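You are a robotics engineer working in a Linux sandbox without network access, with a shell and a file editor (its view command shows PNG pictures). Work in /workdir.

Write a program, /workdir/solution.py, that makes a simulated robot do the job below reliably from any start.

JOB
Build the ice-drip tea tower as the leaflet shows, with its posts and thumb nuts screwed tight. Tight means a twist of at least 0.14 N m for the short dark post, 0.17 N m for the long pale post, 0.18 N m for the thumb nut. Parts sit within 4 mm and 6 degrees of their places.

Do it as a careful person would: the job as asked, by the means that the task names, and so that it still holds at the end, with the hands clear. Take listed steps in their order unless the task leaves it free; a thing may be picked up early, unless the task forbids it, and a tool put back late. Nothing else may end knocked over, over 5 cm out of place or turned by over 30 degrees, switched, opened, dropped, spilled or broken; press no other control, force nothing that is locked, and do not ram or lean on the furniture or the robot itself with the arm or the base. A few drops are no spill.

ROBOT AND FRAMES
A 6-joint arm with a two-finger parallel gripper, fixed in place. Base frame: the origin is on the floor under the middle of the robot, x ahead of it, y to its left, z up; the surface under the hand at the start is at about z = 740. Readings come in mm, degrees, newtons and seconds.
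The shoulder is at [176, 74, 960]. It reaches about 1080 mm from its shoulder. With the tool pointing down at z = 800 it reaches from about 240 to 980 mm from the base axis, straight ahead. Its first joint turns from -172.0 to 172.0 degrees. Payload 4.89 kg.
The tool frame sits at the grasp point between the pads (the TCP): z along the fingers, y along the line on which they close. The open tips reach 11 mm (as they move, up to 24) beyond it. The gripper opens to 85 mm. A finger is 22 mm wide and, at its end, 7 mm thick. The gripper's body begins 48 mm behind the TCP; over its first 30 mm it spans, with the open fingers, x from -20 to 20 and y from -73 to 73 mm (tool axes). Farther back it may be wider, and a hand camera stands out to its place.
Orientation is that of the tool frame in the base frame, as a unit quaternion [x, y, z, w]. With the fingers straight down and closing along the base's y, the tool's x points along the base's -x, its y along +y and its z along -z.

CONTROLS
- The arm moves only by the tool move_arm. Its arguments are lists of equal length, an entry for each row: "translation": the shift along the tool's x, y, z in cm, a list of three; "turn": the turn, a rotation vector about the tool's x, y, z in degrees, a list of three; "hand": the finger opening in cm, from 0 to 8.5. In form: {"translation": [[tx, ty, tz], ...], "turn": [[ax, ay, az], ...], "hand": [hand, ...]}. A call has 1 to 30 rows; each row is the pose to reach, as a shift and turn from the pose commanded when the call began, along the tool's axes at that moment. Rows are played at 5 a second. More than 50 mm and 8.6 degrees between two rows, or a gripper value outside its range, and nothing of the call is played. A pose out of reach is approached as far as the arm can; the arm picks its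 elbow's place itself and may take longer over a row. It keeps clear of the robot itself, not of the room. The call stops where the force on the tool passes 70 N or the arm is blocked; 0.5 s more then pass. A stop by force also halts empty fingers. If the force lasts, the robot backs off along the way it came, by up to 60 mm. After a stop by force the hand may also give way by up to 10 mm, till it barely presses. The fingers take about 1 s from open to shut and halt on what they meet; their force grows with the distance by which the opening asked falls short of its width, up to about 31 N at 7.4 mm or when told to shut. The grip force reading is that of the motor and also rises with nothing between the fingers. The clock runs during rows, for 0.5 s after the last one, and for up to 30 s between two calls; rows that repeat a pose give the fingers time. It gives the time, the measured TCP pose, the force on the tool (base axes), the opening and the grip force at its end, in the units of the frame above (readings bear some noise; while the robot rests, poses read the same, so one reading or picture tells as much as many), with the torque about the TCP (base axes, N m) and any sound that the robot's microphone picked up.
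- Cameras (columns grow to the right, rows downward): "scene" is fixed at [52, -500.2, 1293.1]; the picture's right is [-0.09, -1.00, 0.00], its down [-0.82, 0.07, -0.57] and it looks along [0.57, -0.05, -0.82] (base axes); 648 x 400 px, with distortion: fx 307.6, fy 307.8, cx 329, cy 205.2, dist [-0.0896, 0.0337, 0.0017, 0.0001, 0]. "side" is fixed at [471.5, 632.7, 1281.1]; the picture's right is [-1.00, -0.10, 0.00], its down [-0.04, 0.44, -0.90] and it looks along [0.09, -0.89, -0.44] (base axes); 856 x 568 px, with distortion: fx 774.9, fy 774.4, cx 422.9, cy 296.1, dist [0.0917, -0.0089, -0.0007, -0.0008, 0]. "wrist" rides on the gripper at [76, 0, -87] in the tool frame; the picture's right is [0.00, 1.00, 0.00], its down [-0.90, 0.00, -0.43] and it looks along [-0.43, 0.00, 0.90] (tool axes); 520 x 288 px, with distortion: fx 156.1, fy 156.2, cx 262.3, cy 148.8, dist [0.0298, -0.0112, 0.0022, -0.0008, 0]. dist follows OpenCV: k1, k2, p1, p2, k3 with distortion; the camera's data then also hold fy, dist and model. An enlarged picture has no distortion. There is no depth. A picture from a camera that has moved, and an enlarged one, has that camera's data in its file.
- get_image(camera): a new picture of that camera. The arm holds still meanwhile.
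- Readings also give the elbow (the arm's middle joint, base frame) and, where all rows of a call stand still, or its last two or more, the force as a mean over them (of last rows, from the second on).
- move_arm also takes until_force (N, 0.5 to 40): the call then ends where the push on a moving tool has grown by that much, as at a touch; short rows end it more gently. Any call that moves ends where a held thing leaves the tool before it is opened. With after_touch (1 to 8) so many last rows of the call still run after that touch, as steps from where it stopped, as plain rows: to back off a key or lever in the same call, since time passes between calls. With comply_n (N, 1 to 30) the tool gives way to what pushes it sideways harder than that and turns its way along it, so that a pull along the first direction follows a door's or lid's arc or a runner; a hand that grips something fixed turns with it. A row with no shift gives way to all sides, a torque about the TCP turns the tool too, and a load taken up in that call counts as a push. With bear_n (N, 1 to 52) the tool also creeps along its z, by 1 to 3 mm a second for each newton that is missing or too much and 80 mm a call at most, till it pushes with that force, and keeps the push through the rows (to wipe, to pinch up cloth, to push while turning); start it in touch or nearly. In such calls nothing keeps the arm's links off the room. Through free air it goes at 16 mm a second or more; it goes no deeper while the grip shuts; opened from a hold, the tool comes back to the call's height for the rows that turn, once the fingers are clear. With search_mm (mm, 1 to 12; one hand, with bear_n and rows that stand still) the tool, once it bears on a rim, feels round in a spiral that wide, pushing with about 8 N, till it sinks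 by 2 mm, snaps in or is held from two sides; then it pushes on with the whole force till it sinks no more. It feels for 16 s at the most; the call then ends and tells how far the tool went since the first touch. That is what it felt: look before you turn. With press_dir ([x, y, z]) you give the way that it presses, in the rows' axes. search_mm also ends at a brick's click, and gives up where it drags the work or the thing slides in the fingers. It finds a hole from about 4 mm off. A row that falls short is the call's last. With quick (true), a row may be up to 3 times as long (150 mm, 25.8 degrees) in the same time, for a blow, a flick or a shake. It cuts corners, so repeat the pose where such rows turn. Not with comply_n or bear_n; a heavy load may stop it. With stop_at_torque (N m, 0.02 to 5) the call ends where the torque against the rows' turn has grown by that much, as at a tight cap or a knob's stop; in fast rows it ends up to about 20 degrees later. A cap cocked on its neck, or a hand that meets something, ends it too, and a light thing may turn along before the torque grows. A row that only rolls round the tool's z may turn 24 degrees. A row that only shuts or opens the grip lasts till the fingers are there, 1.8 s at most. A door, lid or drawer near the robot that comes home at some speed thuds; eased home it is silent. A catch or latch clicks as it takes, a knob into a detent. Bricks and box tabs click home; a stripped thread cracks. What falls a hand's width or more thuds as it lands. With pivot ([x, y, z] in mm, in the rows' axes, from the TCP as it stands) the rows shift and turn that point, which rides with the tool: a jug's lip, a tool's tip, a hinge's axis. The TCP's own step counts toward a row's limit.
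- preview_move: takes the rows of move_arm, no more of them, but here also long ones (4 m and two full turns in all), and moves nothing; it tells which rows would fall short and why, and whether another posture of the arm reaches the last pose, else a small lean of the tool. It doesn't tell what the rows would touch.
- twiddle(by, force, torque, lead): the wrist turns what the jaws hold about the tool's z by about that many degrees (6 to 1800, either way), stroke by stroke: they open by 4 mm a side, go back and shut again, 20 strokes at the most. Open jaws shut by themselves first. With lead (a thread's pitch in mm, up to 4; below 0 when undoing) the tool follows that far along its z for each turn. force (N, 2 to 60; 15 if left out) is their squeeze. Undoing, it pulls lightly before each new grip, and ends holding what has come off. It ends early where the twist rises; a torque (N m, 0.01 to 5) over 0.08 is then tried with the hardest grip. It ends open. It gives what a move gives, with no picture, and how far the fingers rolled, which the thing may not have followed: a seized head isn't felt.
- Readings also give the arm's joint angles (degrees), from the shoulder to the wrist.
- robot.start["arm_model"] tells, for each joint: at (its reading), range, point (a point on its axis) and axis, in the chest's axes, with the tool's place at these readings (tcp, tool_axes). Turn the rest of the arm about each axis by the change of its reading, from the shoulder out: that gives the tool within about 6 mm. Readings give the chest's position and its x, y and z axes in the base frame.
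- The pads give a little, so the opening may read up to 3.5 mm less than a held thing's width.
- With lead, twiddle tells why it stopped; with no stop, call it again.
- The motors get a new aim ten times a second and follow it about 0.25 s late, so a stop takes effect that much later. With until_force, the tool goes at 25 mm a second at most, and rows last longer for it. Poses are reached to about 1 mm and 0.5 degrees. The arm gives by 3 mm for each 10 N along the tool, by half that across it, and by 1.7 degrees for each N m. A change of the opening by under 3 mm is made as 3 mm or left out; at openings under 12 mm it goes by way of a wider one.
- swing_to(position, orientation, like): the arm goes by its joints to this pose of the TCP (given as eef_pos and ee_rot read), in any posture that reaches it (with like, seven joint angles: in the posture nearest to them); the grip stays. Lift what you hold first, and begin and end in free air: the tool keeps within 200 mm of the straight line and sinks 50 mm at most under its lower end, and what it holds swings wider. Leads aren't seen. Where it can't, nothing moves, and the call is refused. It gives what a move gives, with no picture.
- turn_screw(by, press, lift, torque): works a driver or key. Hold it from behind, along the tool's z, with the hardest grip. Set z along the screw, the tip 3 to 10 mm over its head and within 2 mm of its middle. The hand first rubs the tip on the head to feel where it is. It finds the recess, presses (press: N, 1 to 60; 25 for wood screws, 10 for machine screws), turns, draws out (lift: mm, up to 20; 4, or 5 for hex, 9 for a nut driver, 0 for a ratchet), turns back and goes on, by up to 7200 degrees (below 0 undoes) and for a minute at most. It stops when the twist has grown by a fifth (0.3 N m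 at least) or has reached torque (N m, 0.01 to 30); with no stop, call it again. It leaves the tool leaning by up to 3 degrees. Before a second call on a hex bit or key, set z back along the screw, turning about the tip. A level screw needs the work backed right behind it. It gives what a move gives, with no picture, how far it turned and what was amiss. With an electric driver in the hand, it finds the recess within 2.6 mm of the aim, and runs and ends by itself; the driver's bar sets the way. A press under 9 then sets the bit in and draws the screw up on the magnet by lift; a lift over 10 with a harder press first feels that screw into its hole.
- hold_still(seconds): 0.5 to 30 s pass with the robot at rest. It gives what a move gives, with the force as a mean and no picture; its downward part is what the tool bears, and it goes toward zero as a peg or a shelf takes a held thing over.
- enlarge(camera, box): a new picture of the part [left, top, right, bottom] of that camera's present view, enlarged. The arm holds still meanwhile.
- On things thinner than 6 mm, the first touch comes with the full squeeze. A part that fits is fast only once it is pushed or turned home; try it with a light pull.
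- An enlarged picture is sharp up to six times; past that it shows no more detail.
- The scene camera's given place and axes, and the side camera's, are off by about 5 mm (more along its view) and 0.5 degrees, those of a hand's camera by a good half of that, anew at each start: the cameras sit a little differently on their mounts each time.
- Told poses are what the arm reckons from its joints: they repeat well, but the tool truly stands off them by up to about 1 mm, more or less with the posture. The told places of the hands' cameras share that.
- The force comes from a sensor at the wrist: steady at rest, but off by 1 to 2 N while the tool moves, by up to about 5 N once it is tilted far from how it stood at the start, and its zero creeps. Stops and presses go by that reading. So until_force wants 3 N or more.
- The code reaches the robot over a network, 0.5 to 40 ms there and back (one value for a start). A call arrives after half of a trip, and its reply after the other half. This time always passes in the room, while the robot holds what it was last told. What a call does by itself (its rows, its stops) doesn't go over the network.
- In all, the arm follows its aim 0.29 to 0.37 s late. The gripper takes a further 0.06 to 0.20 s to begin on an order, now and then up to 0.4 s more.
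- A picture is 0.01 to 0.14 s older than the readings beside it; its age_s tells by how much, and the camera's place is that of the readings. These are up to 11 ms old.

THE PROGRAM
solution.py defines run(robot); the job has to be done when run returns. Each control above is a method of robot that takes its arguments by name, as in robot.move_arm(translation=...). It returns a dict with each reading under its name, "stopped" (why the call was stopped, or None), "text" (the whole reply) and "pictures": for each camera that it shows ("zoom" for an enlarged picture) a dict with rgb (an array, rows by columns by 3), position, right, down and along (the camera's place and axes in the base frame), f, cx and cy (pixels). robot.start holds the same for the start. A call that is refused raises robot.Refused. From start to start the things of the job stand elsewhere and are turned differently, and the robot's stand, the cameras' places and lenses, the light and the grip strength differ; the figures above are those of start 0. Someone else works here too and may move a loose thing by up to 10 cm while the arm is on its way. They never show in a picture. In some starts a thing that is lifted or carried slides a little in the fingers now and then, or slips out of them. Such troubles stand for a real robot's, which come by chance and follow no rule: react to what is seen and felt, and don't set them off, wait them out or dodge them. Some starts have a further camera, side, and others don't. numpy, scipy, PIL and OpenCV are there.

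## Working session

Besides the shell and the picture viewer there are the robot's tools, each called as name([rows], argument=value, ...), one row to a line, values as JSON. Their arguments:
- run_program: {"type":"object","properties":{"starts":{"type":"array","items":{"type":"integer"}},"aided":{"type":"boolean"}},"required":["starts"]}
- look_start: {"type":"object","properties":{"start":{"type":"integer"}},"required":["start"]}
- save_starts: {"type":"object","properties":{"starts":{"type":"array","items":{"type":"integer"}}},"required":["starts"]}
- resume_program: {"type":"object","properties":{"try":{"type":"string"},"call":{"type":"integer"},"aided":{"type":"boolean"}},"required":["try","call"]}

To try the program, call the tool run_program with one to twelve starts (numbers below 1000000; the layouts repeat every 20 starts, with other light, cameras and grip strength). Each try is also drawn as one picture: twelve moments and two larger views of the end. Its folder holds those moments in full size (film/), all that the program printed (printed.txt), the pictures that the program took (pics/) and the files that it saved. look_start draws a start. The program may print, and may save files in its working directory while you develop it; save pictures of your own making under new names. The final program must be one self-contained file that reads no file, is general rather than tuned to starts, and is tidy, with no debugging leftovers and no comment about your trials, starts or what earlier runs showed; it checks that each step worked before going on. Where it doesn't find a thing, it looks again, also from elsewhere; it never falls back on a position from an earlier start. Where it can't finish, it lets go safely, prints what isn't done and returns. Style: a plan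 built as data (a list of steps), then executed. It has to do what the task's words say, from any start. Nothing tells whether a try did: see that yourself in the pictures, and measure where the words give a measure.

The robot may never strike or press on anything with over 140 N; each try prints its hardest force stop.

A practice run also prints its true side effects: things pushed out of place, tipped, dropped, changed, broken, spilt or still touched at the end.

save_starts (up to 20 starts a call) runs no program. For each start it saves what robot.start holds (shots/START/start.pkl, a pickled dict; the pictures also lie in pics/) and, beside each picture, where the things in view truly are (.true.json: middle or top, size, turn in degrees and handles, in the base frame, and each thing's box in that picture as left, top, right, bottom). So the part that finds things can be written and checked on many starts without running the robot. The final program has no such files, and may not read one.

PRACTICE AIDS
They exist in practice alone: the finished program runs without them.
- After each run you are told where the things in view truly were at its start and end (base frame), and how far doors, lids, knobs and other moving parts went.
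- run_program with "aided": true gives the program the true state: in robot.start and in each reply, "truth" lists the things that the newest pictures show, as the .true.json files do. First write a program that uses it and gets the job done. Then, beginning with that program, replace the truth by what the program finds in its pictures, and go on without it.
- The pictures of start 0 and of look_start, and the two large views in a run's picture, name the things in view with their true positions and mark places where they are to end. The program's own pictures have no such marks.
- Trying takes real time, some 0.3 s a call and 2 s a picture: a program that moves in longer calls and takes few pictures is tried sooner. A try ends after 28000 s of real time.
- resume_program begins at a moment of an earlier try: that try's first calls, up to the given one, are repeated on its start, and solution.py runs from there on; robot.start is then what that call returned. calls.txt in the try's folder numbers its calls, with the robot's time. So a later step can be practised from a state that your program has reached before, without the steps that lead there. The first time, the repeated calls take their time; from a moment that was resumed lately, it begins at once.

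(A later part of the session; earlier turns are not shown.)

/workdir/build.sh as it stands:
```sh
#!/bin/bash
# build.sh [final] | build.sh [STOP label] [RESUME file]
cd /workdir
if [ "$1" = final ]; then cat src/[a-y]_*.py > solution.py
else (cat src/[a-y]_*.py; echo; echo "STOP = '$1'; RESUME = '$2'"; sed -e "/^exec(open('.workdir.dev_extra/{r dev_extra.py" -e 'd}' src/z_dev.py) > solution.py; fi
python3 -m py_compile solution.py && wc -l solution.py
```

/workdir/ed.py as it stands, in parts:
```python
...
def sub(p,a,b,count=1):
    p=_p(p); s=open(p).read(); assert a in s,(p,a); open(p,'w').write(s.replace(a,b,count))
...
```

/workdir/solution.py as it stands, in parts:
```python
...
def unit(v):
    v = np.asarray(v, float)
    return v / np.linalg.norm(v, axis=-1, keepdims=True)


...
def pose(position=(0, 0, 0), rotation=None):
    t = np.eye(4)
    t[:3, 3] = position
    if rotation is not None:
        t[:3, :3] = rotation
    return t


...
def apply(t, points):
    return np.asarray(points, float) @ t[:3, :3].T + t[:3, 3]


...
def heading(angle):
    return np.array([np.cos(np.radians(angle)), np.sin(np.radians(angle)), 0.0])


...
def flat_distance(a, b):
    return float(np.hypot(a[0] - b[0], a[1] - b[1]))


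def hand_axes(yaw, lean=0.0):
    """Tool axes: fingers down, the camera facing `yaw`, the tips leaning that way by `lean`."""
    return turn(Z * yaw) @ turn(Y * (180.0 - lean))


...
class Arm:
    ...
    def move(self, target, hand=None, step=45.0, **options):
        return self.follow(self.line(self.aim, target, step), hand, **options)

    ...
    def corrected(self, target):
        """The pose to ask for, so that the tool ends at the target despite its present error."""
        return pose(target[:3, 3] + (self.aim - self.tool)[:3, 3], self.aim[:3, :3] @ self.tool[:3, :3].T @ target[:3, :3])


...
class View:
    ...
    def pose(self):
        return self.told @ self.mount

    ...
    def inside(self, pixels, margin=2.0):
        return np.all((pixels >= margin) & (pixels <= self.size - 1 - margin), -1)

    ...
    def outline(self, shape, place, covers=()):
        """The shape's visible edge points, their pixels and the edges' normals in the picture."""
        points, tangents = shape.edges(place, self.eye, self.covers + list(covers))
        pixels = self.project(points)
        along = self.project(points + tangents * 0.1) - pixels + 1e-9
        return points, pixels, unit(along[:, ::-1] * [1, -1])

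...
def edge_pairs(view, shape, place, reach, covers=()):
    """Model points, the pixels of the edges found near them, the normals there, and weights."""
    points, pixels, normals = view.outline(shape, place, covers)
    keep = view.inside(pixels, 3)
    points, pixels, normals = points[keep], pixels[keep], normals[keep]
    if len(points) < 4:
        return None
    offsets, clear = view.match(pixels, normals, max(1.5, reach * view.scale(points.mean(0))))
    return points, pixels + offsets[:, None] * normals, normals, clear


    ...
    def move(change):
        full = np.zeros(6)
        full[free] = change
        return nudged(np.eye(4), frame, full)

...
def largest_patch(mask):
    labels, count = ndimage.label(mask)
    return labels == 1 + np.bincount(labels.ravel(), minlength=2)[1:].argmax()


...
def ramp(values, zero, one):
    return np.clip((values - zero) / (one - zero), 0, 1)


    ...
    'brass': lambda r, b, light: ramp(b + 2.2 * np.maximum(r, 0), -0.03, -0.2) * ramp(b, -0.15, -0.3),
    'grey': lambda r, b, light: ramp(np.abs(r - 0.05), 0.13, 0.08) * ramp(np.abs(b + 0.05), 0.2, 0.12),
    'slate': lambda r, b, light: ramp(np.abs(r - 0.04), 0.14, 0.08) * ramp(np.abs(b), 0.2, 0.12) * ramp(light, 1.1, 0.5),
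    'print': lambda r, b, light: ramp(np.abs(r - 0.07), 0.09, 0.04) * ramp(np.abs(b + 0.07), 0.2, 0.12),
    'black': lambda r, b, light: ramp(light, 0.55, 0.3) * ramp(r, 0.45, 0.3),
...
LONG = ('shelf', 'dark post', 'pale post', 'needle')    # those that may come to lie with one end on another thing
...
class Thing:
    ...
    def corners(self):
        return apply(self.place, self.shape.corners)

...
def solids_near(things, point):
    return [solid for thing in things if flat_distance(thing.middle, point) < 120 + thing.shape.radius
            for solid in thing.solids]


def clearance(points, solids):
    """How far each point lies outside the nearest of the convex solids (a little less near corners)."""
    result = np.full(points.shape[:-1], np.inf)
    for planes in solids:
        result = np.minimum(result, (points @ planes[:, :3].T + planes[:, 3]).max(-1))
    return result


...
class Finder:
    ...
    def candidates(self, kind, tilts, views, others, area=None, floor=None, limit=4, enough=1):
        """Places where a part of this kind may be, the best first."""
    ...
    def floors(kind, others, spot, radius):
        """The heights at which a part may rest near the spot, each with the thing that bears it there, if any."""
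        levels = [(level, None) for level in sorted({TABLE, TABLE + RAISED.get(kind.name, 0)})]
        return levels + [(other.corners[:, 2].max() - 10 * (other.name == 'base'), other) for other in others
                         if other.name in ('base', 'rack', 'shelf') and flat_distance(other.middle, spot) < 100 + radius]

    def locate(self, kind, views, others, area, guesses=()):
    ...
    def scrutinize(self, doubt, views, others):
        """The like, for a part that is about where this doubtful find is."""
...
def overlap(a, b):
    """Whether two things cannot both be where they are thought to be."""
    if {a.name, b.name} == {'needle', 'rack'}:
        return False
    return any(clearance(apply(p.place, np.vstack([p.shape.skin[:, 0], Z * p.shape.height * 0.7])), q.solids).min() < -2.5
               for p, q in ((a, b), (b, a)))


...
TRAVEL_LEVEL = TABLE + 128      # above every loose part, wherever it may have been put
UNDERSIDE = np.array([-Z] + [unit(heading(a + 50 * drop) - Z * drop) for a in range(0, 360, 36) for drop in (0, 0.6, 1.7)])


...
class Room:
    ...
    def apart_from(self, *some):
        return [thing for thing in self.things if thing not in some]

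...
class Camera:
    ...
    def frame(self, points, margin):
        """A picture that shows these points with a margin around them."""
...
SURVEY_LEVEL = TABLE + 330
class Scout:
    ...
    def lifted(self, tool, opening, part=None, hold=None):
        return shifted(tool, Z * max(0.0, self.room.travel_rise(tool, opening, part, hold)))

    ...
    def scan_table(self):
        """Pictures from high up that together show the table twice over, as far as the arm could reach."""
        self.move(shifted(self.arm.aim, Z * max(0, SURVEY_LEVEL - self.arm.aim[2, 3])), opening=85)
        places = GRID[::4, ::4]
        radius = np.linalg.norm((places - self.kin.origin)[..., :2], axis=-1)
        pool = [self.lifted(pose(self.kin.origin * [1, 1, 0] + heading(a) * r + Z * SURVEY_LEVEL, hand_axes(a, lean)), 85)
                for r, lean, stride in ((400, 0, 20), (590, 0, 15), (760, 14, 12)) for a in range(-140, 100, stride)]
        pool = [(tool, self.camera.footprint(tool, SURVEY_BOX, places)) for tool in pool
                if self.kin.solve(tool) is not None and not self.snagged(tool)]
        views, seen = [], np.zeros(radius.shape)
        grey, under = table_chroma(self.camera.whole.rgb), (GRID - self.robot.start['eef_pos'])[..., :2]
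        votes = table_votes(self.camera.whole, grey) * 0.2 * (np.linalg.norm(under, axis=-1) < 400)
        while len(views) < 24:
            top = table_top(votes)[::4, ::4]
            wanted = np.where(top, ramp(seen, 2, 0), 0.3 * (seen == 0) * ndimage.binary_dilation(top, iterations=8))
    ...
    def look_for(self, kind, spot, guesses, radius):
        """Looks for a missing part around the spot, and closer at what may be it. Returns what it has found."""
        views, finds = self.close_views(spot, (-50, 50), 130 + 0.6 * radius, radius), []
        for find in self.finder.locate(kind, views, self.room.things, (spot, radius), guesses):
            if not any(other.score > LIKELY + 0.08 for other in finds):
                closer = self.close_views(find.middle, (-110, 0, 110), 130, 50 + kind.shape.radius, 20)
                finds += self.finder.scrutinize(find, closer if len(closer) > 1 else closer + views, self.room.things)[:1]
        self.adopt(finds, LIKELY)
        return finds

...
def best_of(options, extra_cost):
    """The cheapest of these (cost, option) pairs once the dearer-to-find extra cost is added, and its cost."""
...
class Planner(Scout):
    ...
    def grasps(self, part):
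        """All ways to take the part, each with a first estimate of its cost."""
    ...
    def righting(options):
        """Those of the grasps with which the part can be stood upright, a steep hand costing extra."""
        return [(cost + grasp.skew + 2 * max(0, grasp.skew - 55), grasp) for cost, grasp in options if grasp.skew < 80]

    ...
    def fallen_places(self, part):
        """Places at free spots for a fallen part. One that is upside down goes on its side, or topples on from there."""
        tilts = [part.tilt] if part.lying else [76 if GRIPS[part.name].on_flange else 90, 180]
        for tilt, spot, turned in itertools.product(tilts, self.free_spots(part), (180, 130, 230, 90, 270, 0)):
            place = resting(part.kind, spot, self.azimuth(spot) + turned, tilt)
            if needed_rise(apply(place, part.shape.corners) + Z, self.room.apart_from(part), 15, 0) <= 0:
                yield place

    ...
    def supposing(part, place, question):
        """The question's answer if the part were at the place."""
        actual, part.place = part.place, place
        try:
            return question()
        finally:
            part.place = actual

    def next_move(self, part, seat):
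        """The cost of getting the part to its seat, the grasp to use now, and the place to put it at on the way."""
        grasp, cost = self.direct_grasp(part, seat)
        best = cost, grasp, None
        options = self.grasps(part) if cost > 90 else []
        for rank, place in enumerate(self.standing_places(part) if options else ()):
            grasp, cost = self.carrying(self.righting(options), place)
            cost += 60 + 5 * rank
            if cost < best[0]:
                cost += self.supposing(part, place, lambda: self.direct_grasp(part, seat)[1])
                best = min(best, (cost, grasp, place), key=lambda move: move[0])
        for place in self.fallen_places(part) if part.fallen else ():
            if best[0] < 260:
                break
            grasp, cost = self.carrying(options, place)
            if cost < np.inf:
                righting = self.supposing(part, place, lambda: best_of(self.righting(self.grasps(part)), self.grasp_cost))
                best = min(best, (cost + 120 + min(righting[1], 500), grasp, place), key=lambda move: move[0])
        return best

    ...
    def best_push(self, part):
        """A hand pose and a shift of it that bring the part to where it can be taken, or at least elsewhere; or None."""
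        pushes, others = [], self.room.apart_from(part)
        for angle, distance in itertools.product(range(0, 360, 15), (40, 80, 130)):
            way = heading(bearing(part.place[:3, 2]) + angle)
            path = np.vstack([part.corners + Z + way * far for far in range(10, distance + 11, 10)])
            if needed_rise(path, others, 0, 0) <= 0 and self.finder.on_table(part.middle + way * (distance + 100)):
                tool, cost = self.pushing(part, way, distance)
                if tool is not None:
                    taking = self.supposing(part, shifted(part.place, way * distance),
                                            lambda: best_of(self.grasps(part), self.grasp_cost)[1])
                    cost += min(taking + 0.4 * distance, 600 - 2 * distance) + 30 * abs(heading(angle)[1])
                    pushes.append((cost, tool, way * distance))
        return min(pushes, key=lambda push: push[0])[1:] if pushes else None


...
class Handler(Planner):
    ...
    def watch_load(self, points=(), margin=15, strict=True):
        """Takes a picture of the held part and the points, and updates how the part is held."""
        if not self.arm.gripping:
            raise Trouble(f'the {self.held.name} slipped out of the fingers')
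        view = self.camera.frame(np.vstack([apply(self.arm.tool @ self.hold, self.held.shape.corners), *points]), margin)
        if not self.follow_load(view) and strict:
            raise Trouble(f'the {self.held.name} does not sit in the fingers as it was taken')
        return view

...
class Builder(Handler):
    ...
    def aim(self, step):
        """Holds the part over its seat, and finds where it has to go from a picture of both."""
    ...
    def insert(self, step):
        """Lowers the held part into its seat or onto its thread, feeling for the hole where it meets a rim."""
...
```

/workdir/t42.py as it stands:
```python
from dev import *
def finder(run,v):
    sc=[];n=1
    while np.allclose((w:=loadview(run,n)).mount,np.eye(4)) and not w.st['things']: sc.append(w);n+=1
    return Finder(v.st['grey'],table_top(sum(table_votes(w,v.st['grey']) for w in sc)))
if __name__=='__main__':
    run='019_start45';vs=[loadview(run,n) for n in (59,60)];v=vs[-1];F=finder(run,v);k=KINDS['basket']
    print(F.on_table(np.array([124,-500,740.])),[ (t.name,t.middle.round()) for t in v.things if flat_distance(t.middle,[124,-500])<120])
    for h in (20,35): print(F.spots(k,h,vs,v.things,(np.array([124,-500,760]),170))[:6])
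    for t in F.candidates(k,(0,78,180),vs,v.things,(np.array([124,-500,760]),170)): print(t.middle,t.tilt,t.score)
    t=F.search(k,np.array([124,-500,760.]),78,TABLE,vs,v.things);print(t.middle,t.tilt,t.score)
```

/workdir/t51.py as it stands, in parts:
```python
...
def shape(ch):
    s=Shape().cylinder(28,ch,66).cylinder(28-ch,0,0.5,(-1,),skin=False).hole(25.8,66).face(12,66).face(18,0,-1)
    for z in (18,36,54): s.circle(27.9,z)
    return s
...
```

```bash
cd /workdir; cat src/j_build.py
```

```text
# ----------------------------------------------------------------------------
# The tower
# ----------------------------------------------------------------------------

class Step:
    """One part of the leaflet.

    It ends `height` above the table, on the part of the step `on`, and `offset` along the base from the middle.
    It first meets the tower `entry` above its seat. A part that is screwed meets its thread `thread` above its
    seat, and is tight with the twist `torque`.
    """

    def __init__(self, label, name, on, height, entry, offset=0.0, thread=0.0, torque=0.0):
        self.label, self.name, self.on = label, name, on
        self.height, self.entry, self.offset, self.thread, self.torque = height, entry, offset, thread, torque


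PLAN = [
    Step('first dark post', 'dark post', 'base', 24, 10, STUD, 3.7, 0.14),
    Step('second dark post', 'dark post', 'base', 24, 10, -STUD, 3.7, 0.14),
    Step('beaker', 'beaker', 'base', 18, 6),
    Step('lower shelf', 'shelf', 'base', 102, 20),
    Step('first pale post', 'pale post', 'base', 112, 10, STUD, 3.7, 0.17),
    Step('second pale post', 'pale post', 'base', 112, 10, -STUD, 3.7, 0.17),
    Step('lower ring', 'ring', 'lower shelf', 103, 9),
    Step('leaf funnel', 'leaf funnel', 'lower ring', 95, 26),
    Step('basket', 'basket', 'leaf funnel', 139, 28),
    Step('drip plate', 'plate', 'basket', 168, 7),
    Step('upper shelf', 'shelf', 'base', 206, 20),
    Step('first nut', 'nut', 'base', 216, 10, STUD, 7.4, 0.18),
    Step('second nut', 'nut', 'base', 216, 10, -STUD, 7.4, 0.18),
    Step('upper ring', 'ring', 'upper shelf', 207, 9),
    Step('ice funnel', 'ice funnel', 'upper ring', 199, 26),
    Step('lid', 'lid', 'ice funnel', 284, 7),
    Step('needle', 'needle', 'lid', 217, 84),
]
PITCH = 1.25
SNUG = 1.45                                 # the twist that ends the quick turning, as a multiple of the tight one
TWIST_MARGINS = (2, 2, 2, 1.8, 1.6, 1.4)    # the like for each slow stroke after it
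SWINGS = (0, 0, 2.5, -2.5, 5, -5)           # how far a part that does not go in is next taken to have swung, unseen
ATTEMPTS = 5


class Builder(Handler):
    """Carries out the steps, checks each, and recovers from mishaps."""

    def __init__(self, robot):
        super().__init__(robot)
        self.built = {}
        self.part = None    # the one that the present step works on

    def seat_of(self, step):
        base, under = self.built['base'], self.built[step.on]
        axis = apply(under.place, [step.offset, 0, under.shape.height])
        return pose([axis[0], axis[1], TABLE + step.height], base.place[:3, :3])

    def tower_views(self, step):
        middle = self.seat_of(step)[:3, 3] * [0, 0, 1] + self.built['base'].place[:3, 3] * [1, 1, 0]
        return self.close_views(middle + Z * SHAPES[step.name].height / 2, (-70, 110), 160, 115)

    def locate_tower(self, step, views, slack):
        """Fits the tower as a whole to the pictures; tells whether they leave no doubt that it is there."""
        base, shape = self.built['base'], Shape()
        for member in self.built.values():
            shape.join(member.shape, inverse(base.place) @ member.place)
        shape.skin = base.shape.skin
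        kind, pivot = Kind('base', base.kind.colour, 1, 360, (0,), shape=shape), pose(self.seat_of(step)[:3, 3])
        covers = solids_near(self.room.apart_from(*self.built.values()), base.middle)

        def fitted(place, slack):
            place = refine(shape, place, views, [slack, slack, 0, 0, 0, slack / 2], pivot, covers)
            return *support(shape, place, views, covers), place

        score, count, place = fitted(base.place, slack)
        if count < 40:
            return len(views) == 1
        starts = [self.finder.sweep(kind, nudged(base.place, base.place, [0, 0, 0, 0, 0, spin]), views, 18, 3, covers)
                  for spin in range(-9, 10, 3)]
        other = fitted(max(starts, key=lambda start: start[1])[0], 3)
        if other[0] > score + 0.08:
            score, _, place = other
        if score < 0.36 and len(views) > 1:
            found = self.finder.candidates(kind, (0,), views, self.room.apart_from(*self.built.values()), (base.middle, 170))
            score, place = max([(score, place)] + [(t.score, t.place) for t in found], key=lambda pair: pair[0])
        if score >= 0.36:
            move = place @ inverse(base.place)
            for member in self.built.values():
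                member.place = move @ member.place
        return score >= 0.36

    def check_tower(self, step):
        """Finds the tower from two sides, and from higher up if need be. Returns the pictures."""
        views = self.tower_views(step)
        if not self.locate_tower(step, views, 3):
            views = self.close_views(self.built['base'].middle + Z * step.height / 2, (-100, 0, 100), 300, 230)
            if not self.locate_tower(step, views, 3):
                raise Trouble('the tower is not to be seen')
        return views

    def loose(self, step):
        return [part for part in self.room.named(step.name) if part not in self.built.values()]

    def choose(self, step):
        """Picks the step's part, the farthest while the tower is still low. Returns a grasp and a place on the way."""
        if not self.loose(step):
            self.take_stock(self.scan_table(), [KINDS[step.name]])
        if not self.loose(step):
            raise Trouble(f'no {step.name} is to be seen')
        for self.part in sorted(self.loose(step), key=lambda part: (
                part is not self.part, -flat_distance(part.middle, self.kin.origin))):
            _, grasp, place = self.next_move(self.part, self.seat_of(step))
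            if grasp is not None:
                return grasp, place
        return None, None

    def fetch(self, step):
        """Takes a part for the step in such a way that it can be put in its place."""
        for _ in range(7):
            grasp, place = self.choose(step)
            if grasp is None:
                self.push(self.part)
            if grasp is None or not self.take(grasp):
                self.find_again(self.part)
                continue
            self.move(shifted(self.arm.aim, Z * 34), 12)
            if place is None:
                return
            self.park([place] + self.standing_places(self.part))
            if self.part.fallen:
                self.find_again(self.part)
        raise Trouble(f'the {step.name} cannot be taken upright')

    def aim(self, step):
        """Holds the part over its seat, and finds where it has to go from a picture of both."""
        for _ in range(3):
            seat = self.seat_of(step)
            tool = self.placing(self.held, self.hold, seat, self.width)[0]
            if tool is None:
                raise Trouble(f'the {step.name} cannot be put in as it is held')
            spin = inverse(seat) @ tool @ self.hold
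            self.travel(shifted(tool, Z * (step.entry + 22)))
            if not self.locate_tower(step, [self.watch_load([seat[:3, 3]], 30)], 0.3):
                raise Trouble('the tower is not where it was')
            place = self.seat_of(step) @ spin
            if np.linalg.norm((place @ inverse(self.hold) - tool)[:3, 3]) < 9:
                return place
        raise Trouble(f'the {step.name} does not stay still in the fingers')

    def insert(self, step):
        """Lowers the held part into its seat or onto its thread, feeling for the hole where it meets a rim."""
        part, limit = self.held, np.clip(step.entry - 3, step.thread + 1.3, 12)

        def proud():
            self.watch_load()
            return part.place[2, 3] - TABLE - step.height

        for swing in SWINGS:
            tool = self.aim(step) @ inverse(nudged(self.hold, PINCH, [0, 0, 0, 0, swing, 0]))
            self.move(shifted(tool, Z * (step.entry + 10)))
            self.lower(tool, step.entry)
            height = proud()
            for search in ({}, {'search_mm': 3}):
                if height > limit and abs(height - step.entry) < 3.5 and part.tilt < 2.5 and step.name != 'needle':
                    self.arm.play([self.arm.aim] * 6, bear_n=5, press_dir=(-self.arm.aim[2, :3]).tolist(), **search)
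                    height = proud()
            if step.thread - 3.5 < height <= limit and (part.tilt < 4.5 or step.name == 'needle'):
                return
        raise Trouble(f'the {step.name} does not go into its place')

    def fit_member(self, part, views, starts, slack):
        """How well the pictures bear out the part near one of these places, and its place there."""
        covers = solids_near(self.room.apart_from(part), part.middle)
        places = [refine(part.shape, start, views, slack, covers=covers) for start in starts]
        return max(((support(part.shape, place, views, covers)[0], place) for place in places), key=lambda fit: fit[0])

    def tighten(self, step):
        """Turns the last degrees slowly with the hardest grip. Tells whether the twist has grown well past tight."""
        for margin in TWIST_MARGINS:
            self.arm.play([self.arm.aim], 0)
            stroke = [self.arm.aim @ pose(rotation=turn(Z * 0.5 * row)) for row in range(1, 31)]
            stop = self.arm.play(stroke, stop_at_torque=margin * step.torque)
            self.arm.play([self.arm.aim], GRIPS[step.name].width + 16)
            if 'torque grew' in (stop or ''):
                return True
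        return False

    def screw(self, step, part):
        """Turns the post or nut down its thread till it is tight."""
        grip, place = GRIPS[step.name], pose(part.place[:3, 3], turn(Z * bearing(part.place[:3, 0])))
        view = self.camera.frame(part.corners, 10)
        score, place = self.fit_member(part, [view], [place], [1, 1, 0.5, 0, 0, 3 * (part.kind.symmetry > 0)])
        if score < 0.3:
            raise Trouble(f'the {step.name} has not stayed on its stud')
        over, axes = grip.station + tip_reach(grip.width) - grip.depth, hand_axes(bearing(-self.arm.aim[:3, 0]))
        sunk, stalls = 0.0, 0
        while stalls < 2 and sunk < step.thread + 4:
            tool = pose([*place[:2, 3], TABLE + step.height + max(0.0, step.thread - sunk) + over], axes)
            self.move(self.arm.corrected(tool))
            rolled, snug = self.arm.twiddle(by=1800, force=20, torque=SNUG * step.torque, lead=PITCH)
            sunk, stalls = sunk + PITCH * rolled / 360, stalls + (rolled < 90)
            if snug and sunk > 0.8 * step.thread and self.tighten(step):
                return
        for _ in range(int(min(sunk, step.thread) / 3) + 1):
            self.arm.twiddle(by=-1800, force=20, lead=-PITCH)
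        raise Trouble(f'the {step.name} does not screw tight')

    def inspect(self, step, part):
        """Checks in new pictures that the part sits in its seat. Returns the shift that would centre it there."""
        views = self.check_tower(step)
        seat, covers = self.seat_of(step), solids_near(self.room.apart_from(part), part.middle)
        turns = range(0, 60, 10) if step.torque and part.kind.symmetry else (0,)
        starts = [pose(seat[:3, 3], turn(Z * (bearing(part.place[:3, 0]) + extra))) for extra in turns]
        starts.append(self.finder.sweep(part.kind, starts[0], views, 6, 1.5, covers)[0])
        score, level = self.fit_member(part, views, starts, [2, 2, 0, 0, 0, 4 * (part.kind.symmetry > 0)])
        free = self.fit_member(part, views, [shifted(level, Z * up) for up in (0, 4, 8)], [2, 2, 4, 3, 3, 0])
        part.place = free[1] if free[0] > score + 0.12 and not step.torque else level
        off = apply(self.built['base'].place, [step.offset, 0, step.height + part.shape.height / 2]) - part.middle
        if not step.torque and (max(score, free[0]) < 0.3 or abs(off[2]) > 3 or np.hypot(*off[:2]) > 6 or part.tilt > 5):
            raise Trouble(f'the {step.name} does not sit in its place')
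        part.place = level
        return apply(self.built['base'].place, [step.offset, 0, step.height]) - level[:3, 3]

    def centre(self, step, part, shift):
        """Shifts a seated part within its play."""
        grasp = self.direct_grasp(part, self.seat_of(step))[0]
        if grasp is not None and self.take(grasp):
            self.arm.move(shifted(self.arm.aim, shift), step=1)
            self.let_go()
        self.rise()

    def put(self, step):
        self.fetch(step)
        part = self.held
        self.insert(step)
        self.let_go()
        if step.torque:
            self.screw(step, part)
        self.rise()
        shift = self.inspect(step, part)
        if np.linalg.norm(shift) > 2.5 and not step.torque and step.name != 'needle':
            self.centre(step, part, shift)
            shift = self.inspect(step, part)
        part.place = shifted(part.place, shift * (1.0 if step.torque else 0.4))
        self.built[step.label] = part

    def free_hand(self):
        """Sets down what the hand still holds, and lifts it clear."""
        part = self.held
        if part is not None and self.arm.gripping:
            self.park(self.standing_places(part))
            return
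        if part is not None:
            part.place, self.held, self.hold = self.arm.tool @ self.hold, None, None
            part.place = shifted(part.place, Z * min(0, needed_rise(part.corners, self.room.apart_from(part), 0, 0)))
        self.arm.play([self.arm.aim], self.arm.opening + 12)
        self.rise()

    def recover(self, step):
        """Frees the hand after a mishap, and finds the tower and the step's part again."""
        self.free_hand()
        self.check_tower(step)
        if self.part in self.room.things:
            self.room.things.remove(self.part)
            self.recheck([thing for thing in self.room.apart_from(*self.built.values()) if thing.name != 'leaflet'])
            near = flat_distance(self.part.middle, self.seat_of(step)[:3, 3]) < 40
            self.find_again(self.part, [shifted(self.seat_of(step), Z * step.thread)] * near)

    def carry_out(self, step):
        """Does the step, trying again after mishaps. Tells whether it is done."""
        self.part, self.snags = None, []
        for attempt in range(ATTEMPTS):
            try:
                if attempt:
                    self.recover(step)
                self.put(step)
                return True
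            except (Trouble, self.robot.Refused) as trouble:
                print(f'{step.label}: {trouble}')
        return False

    def begin(self):
        """Looks the table over, again if need be. Tells whether the base was found."""
        for _ in range(2):
            try:
                self.built['base'] = self.survey()
                return True
            except (Trouble, self.robot.Refused) as trouble:
                print(f'survey: {trouble}')
        return False

    def withdraw(self):
        try:
            self.free_hand()
            self.move(shifted(self.arm.aim, Z * 20))
        except (Trouble, self.robot.Refused) as trouble:
            print(f'withdrawing: {trouble}')


def run(robot):
    builder = Builder(robot)
    if builder.begin():
        for step in PLAN:
            if not builder.carry_out(step):
                break
    builder.withdraw()
    left = [step.label for step in PLAN if step.label not in builder.built]
    print('Not done: ' + ', '.join(left) if left else 'The tower is built, its posts and nuts screwed tight.')
```

```bash
cd /workdir; awk 'length>120{print FILENAME":"FNR": "length}' src/[a-y]_*.py; python3 -m pyflakes solution.py 2>&1 | head; cat t47.py; cat t40.py; cat lg.sh; cat ed.py
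```

```text
src/b_arm.py:140: 123
src/e_find.py:63: 121
src/e_find.py:374: 121
src/e_find.py:399: 122
src/f_room.py:8: 123
src/h_work.py:105: 122
src/h_work.py:163: 122
src/i_hand.py:184: 121
src/i_hand.py:216: 122
src/i_hand.py:240: 121
src/i_hand.py:351: 121
src/j_build.py:85: 125
src/j_build.py:220: 121
python3.13: No module named pyflakes
# offline: redo the survey's inventory on recorded runs, compare with the recorded result
from t42 import *
from multiprocessing import Pool
def one(run):
    vs=[];n=1
    while np.allclose((w:=loadview(run,n)).mount,np.eye(4)): vs.append(w);n+=1
    sf=sorted(glob.glob(f'runs/{run}/state_*.pkl'),key=lambda f:int(f.split('_')[-1][:-4]))
    if not sf: return run
    st=pickle.load(open(sf[0],'rb'))
    for v in vs: v.mount=st['mount'];v.told=shifted(v.told,-st['bias'])
    F=finder(run,w);old=[Thing(KINDS[n],p,s) for n,p,s in st['things']];things=[t for t in old if t.name in('base','leaflet')];t0=time.process_time()
    d=F.inventory(vs,things,KINDS.values(),0.45);out=[]
    for o in old:
        c=[t for t in things if t.name==o.name and np.linalg.norm(t.middle-o.middle)<3 and abs(t.tilt-o.tilt)<5]
        if not c or c[0].score<0.52: out.append(f'{o.name}:{c[0].score if c else 0:.2f}')
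    return f"{run} {len(things)}/{len(old)} {out} doubts {[(t.name,round(t.score,2),round(t.tilt)) for t in d]} {time.process_time()-t0:.0f}s"
if __name__=='__main__':
    with Pool(2) as P:
        for t in P.imap(one,[os.path.basename(r) for r in sys.argv[1:]]): print(t,flush=True)
# offline: redo every recorded locate
from dev import *
import re
from multiprocessing import Pool
def jobs(run):
    out=[];spot=None
    for l in open(f'runs/{run}/log.txt'):
        if m:=re.search(r'> look_for .*?> \[(.*?)\] .* (\d+)$',l): spot=np.array(m[1].split(),float);rad=int(m[2])
        if (m:=re.search(r'locate ([a-z ]+) \((view.*?)\) (.*)',l)) and spot is not None: out.append((run,m[1],[int(x) for x in re.findall(r'\d+',m[2])],spot,rad,m[3]))
    return out
def one(a):
    run,name,ns,spot,rad,old=a;vs=[loadview(run,n) for n in ns];v=vs[-1]
    sc=[];n=1
    while np.allclose((w:=loadview(run,n)).mount,np.eye(4)) and not w.st['things']: sc.append(w);n+=1
    F=Finder(v.st['grey'],table_top(sum(table_votes(w,v.st['grey']) for w in sc)));t0=time.process_time()
    r=F.locate(KINDS[name],vs,v.things,(spot,rad))
    r0=r=(r+[None])[0]
    if r is not None and r.score<SURE: r=(F.scrutinize(r,vs,v.things)+[None])[0]
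    tr=[t for t in v.st['truth'] or () if t['name'].endswith(name) and flat_distance(t['centre'],spot)<rad+30]
    return f"{run} {name} {ns} FIRST {None if r0 is None else (round(r0.tilt),round(r0.score,2))} NEW {None if r is None else (r.middle.round(0),round(r.tilt),round(r.score,2))} TRUE {[(np.round(t['centre']),t['tilt']) for t in tr]} {time.process_time()-t0:.1f}s".replace('array','')
if __name__=='__main__':
    J=[j for r in sys.argv[1:] for j in jobs(os.path.basename(r))]
    J=[j for j in J if not (m:=re.search(r' s(0\.\d+)>',j[-1])) or float(m[1])<0.62]
    with Pool(2) as P:
        for t in P.imap(one,J): print(t,flush=True)
#!/bin/bash
# lg.sh RUN : only the noteworthy lines
python3 - "$@" <<'P'
import sys,re
for run in sys.argv[1:]:
    print('==',run);step=''
    for l in open(f'/workdir/runs/{run}/log.txt'):
        s=re.sub(r' +',' ',re.sub(r'^\[ *(\d+)\.\d (c\d+) p\d+\] +',r'\1 \2 ',l.rstrip()))
        if m:=re.search(r'> put (.*)',l): step=m[1].strip();continue
        nums=lambda t:[abs(float(x)) for x in t.split()]
        show=any(k in l for k in ('TROUBLE','SHORT','INJECT','> recover','> centre','< best_push','> find_again','locate ','Error','File ','search_mm','left the tool',' False','thud','crack','blocked'))
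        if (m:=re.search(r'TRUE d\[(.*?)\]',l)) and max(nums(m[1]))>2.2: show=True
        if m:=re.search(r'change \[(.*?)\] \[(.*?)\] sup (\S+)',l): show|=max(nums(m[1]))>2 or max(nums(m[2]))>2 or float(m[3])<0.5
        if m:=re.search(r'base moved \[(.*?)\] (\S+)',l): show|=max(nums(m[1]))>5
        if m:=re.search(r'member \S+ [a-z ]+ (\S+) on base',l): show|=float(m[1])<0.55
        if m:=re.search(r'confirm.* s(0\.\d+)>',l): show|=float(m[1])<0.42
        if m:=re.search(r'< choose.*lean(-?\d+) skew(\d+)',l): show|=int(m[2])>14 and 'dark' not in step
        if 'twiddle' in l: show='stopped' in l and 'torque asked' not in l or "-1800" in l
        if show:
            s=re.sub(r"\{'bear_n.*?\} ",'SEARCH ',s).replace('it sank and bears again, or is held from two sides','sank')
            print(f'{step[:12]}:',s[:190])
P
import glob
def _p(p): return p if '/' in p or p.endswith('.py') else glob.glob(f'/workdir/src/{p}*')[0]
def sub(p,a,b,count=1):
    p=_p(p); s=open(p).read(); assert a in s,(p,a); open(p,'w').write(s.replace(a,b,count))
def between(p,a,b,new):
    p=_p(p); s=open(p).read(); i=s.index(a); j=s.index(b,i) if b else len(s); open(p,'w').write(s[:i]+new+s[j:])
```

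```bash
cd /workdir; (time python3 t47.py runs/023_start112 runs/023_start113 runs/023_start114 runs/023_start115 > v/t47a.txt 2>&1 &) ; time python3 t47.py runs/023_start101 runs/023_start107 runs/023_start109 runs/023_start119; sleep 5; cat v/t47a.txt
```

```text
023_start101 20/20 ['ice funnel:0.50'] doubts [] 10s
023_start107 20/20 [] doubts [] 18s
023_start109 20/20 [] doubts [] 11s
023_start119 20/20 ['ice funnel:0.50'] doubts [] 23s
023_start112 20/20 ['ice funnel:0.48'] doubts [] 12s
023_start113 19/20 ['ice funnel:0.00'] doubts [('ice funnel', 0.42, 0), ('ice funnel', 0.27, 180), ('ice funnel', 0.21, 51)] 20s
023_start114 20/20 [] doubts [] 21s
023_start115 20/20 [] doubts [] 15s
real	1m8.859s
user	1m10.693s
sys	0m1.091s

real	1m9.949s
user	1m5.075s
sys	0m1.148s
```

```bash
cd /workdir; cat > /tmp/tidy.py <<'EOF'
import sys; sys.path.insert(0,'/workdir')
from ed import *
sub('b_arm','''        return pose(target[:3, 3] + (self.aim - self.tool)[:3, 3], self.aim[:3, :3] @ self.tool[:3, :3].T @ target[:3, :3])
''','''        axes = self.aim[:3, :3] @ self.tool[:3, :3].T @ target[:3, :3]
        return pose(target[:3, 3] + (self.aim - self.tool)[:3, 3], axes)
''')
sub('e_find','''    'slate': lambda r, b, light: ramp(np.abs(r - 0.04), 0.14, 0.08) * ramp(np.abs(b), 0.2, 0.12) * ramp(light, 1.1, 0.5),''',
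'''    'slate': lambda r, b, light: ramp(abs(r - 0.04), 0.14, 0.08) * ramp(abs(b), 0.2, 0.12) * ramp(light, 1.1, 0.5),''')
sub('e_find','''ramp(np.abs(r - 0.05), 0.13, 0.08) * ramp(np.abs(b + 0.05), 0.2, 0.12)''','''ramp(abs(r - 0.05), 0.13, 0.08) * ramp(abs(b + 0.05), 0.2, 0.12)''')
sub('e_find','''ramp(np.abs(r - 0.07), 0.09, 0.04) * ramp(np.abs(b + 0.07), 0.2, 0.12)''','''ramp(abs(r - 0.07), 0.09, 0.04) * ramp(abs(b + 0.07), 0.2, 0.12)''')
sub('e_find','''        return levels + [(other.corners[:, 2].max() - 10 * (other.name == 'base'), other) for other in others
                         if other.name in ('base', 'rack', 'shelf') and flat_distance(other.middle, spot) < 100 + radius]
''','''        near = [other for other in others if flat_distance(other.middle, spot) < 100 + radius]
        return levels + [(other.corners[:, 2].max() - 10 * (other.name == 'base'), other) for other in near
                         if other.name in ('base', 'rack', 'shelf')]
''')
sub('e_find','''    return any(clearance(apply(p.place, np.vstack([p.shape.skin[:, 0], Z * p.shape.height * 0.7])), q.solids).min() < -2.5
               for p, q in ((a, b), (b, a)))
''','''    points = (apply(thing.place, np.vstack([thing.shape.skin[:, 0], Z * thing.shape.height * 0.7])) for thing in (a, b))
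    return any(clearance(own, other.solids).min() < -2.5 for own, other in zip(points, (b, a)))
''')
sub('e_find','''                    if kind.name in LONG and any(overlap(thing, other) for other in others) and \\
                            clearance(thing.middle, solids_near(others, thing.middle)) > 5:
''','''                    if (kind.name in LONG and any(overlap(thing, other) for other in others)
                            and clearance(thing.middle, solids_near(others, thing.middle)) > 5):
''')
sub('f_room','''UNDERSIDE = np.array([-Z] + [unit(heading(a + 50 * drop) - Z * drop) for a in range(0, 360, 36) for drop in (0, 0.6, 1.7)])
''','''UNDERSIDE = np.array([-Z] + [unit(heading(angle + 50 * drop) - Z * drop)
                             for angle in range(0, 360, 36) for drop in (0, 0.6, 1.7)])
''')
sub('h_work','''        pool = [self.lifted(pose(self.kin.origin * [1, 1, 0] + heading(a) * r + Z * SURVEY_LEVEL, hand_axes(a, lean)), 85)
''','''        centre = self.kin.origin * [1, 1, 0] + Z * SURVEY_LEVEL
        pool = [self.lifted(pose(centre + heading(a) * r, hand_axes(a, lean)), 85)
''')
sub('h_work','''                finds += self.finder.scrutinize(find, closer if len(closer) > 1 else closer + views, self.room.things)[:1]
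''','''                closer += views if len(closer) < 2 else []
                finds += self.finder.scrutinize(find, closer, self.room.things)[:1]
''')
sub('i_hand','''        """Places at free spots for a fallen part. One that is upside down goes on its side, or topples on from there."""''',
'''        """Places at free spots for a fallen part. One that is upside down goes on its side, or topples on."""''')
sub('i_hand','''                righting = self.supposing(part, place, lambda: best_of(self.righting(self.grasps(part)), self.grasp_cost))
                best = min(best, (cost + 120 + min(righting[1], 500), grasp, place), key=lambda move: move[0])
''','''                then = self.supposing(part, place, lambda: best_of(self.righting(self.grasps(part)), self.grasp_cost))
                best = min(best, (cost + 120 + min(then[1], 500), grasp, place), key=lambda move: move[0])
''')
sub('i_hand','''        """A hand pose and a shift of it that bring the part to where it can be taken, or at least elsewhere; or None."""''',
'''        """A hand pose and a shift of it that bring the part to where it can be taken, or else elsewhere; or None."""''')
sub('i_hand','''        view = self.camera.frame(np.vstack([apply(self.arm.tool @ self.hold, self.held.shape.corners), *points]), margin)
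''','''        corners = apply(self.arm.tool @ self.hold, self.held.shape.corners)
        view = self.camera.frame(np.vstack([corners, *points]), margin)
''')
sub('j_build','''        covers = solids_near(self.room.apart_from(*self.built.values()), base.middle)

''','''        others = self.room.apart_from(*self.built.values())
        covers = solids_near(others, base.middle)

''')
sub('j_build','''self.finder.candidates(kind, (0,), views, self.room.apart_from(*self.built.values()), (base.middle, 170))''','''self.finder.candidates(kind, (0,), views, others, (base.middle, 170))''')
sub('j_build','''        if not step.torque and (max(score, free[0]) < 0.3 or abs(off[2]) > 3 or np.hypot(*off[:2]) > 6 or part.tilt > 5):
''','''        amiss = max(score, free[0]) < 0.3 or abs(off[2]) > 3 or np.hypot(*off[:2]) > 6 or part.tilt > 5
        if amiss and not step.torque:
''')
EOF
python3 /tmp/tidy.py; awk 'length>120{print FILENAME":"FNR": "length}' src/[a-y]_*.py; ./build.sh final
cat > /tmp/unused.py <<'EOF'
import ast,collections,re
s=open('/workdir/solution.py').read();t=ast.parse(s)
names=collections.Counter(re.findall(r'\w+',s))
for n in ast.walk(t):
    if isinstance(n,(ast.FunctionDef,ast.ClassDef)) and names[n.name]<2: print('unused def',n.name)
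    if isinstance(n,ast.Assign):
        for g in n.targets:
            for x in ast.walk(g):
                if isinstance(x,ast.Name) and names[x.id]<2: print('unused',x.id)
                if isinstance(x,ast.Attribute) and names[x.attr]<2: print('unused attr',x.attr)
    if isinstance(n,ast.FunctionDef):
        loads={x.id for x in ast.walk(n) if isinstance(x,ast.Name) and isinstance(x.ctx,ast.Load)}
        for x in ast.walk(n):
            if isinstance(x,ast.Name) and isinstance(x.ctx,ast.Store) and x.id not in loads and x.id!='_': print('unused local',n.name,x.id)
        for a in n.args.args:
            if a.arg not in loads and a.arg!='self': print('unused arg',n.name,a.arg)
EOF
python3 /tmp/unused.py
```

```text
2101 solution.py
unused local support points
unused local largest_patch count
unused def run
```

```bash
cd /workdir; python3 - <<'EOF'
from ed import *
sub('d_view','''        points, pixels, normals = view.outline(shape, place, covers)
        keep = view.inside(pixels, 3)
        if keep.sum() >= 4:''','''        _, pixels, normals = view.outline(shape, place, covers)
        keep = view.inside(pixels, 3)
        if keep.sum() >= 4:''')
sub('e_find','''    labels, count = ndimage.label(mask)
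''','''    labels = ndimage.label(mask)[0]
''')
EOF
./build.sh final; python3 /tmp/unused.py; python3 t47.py runs/023_start101 runs/023_start114; rm -rf v/src_034; cp -r src v/src_034; cp solution.py v/sol_034.py; ls inject.on
```

```text
2101 solution.py
unused def run
023_start101 20/20 ['ice funnel:0.50'] doubts [] 7s
023_start114 20/20 [] doubts [] 15s
ls: cannot access 'inject.on': No such file or directory
```

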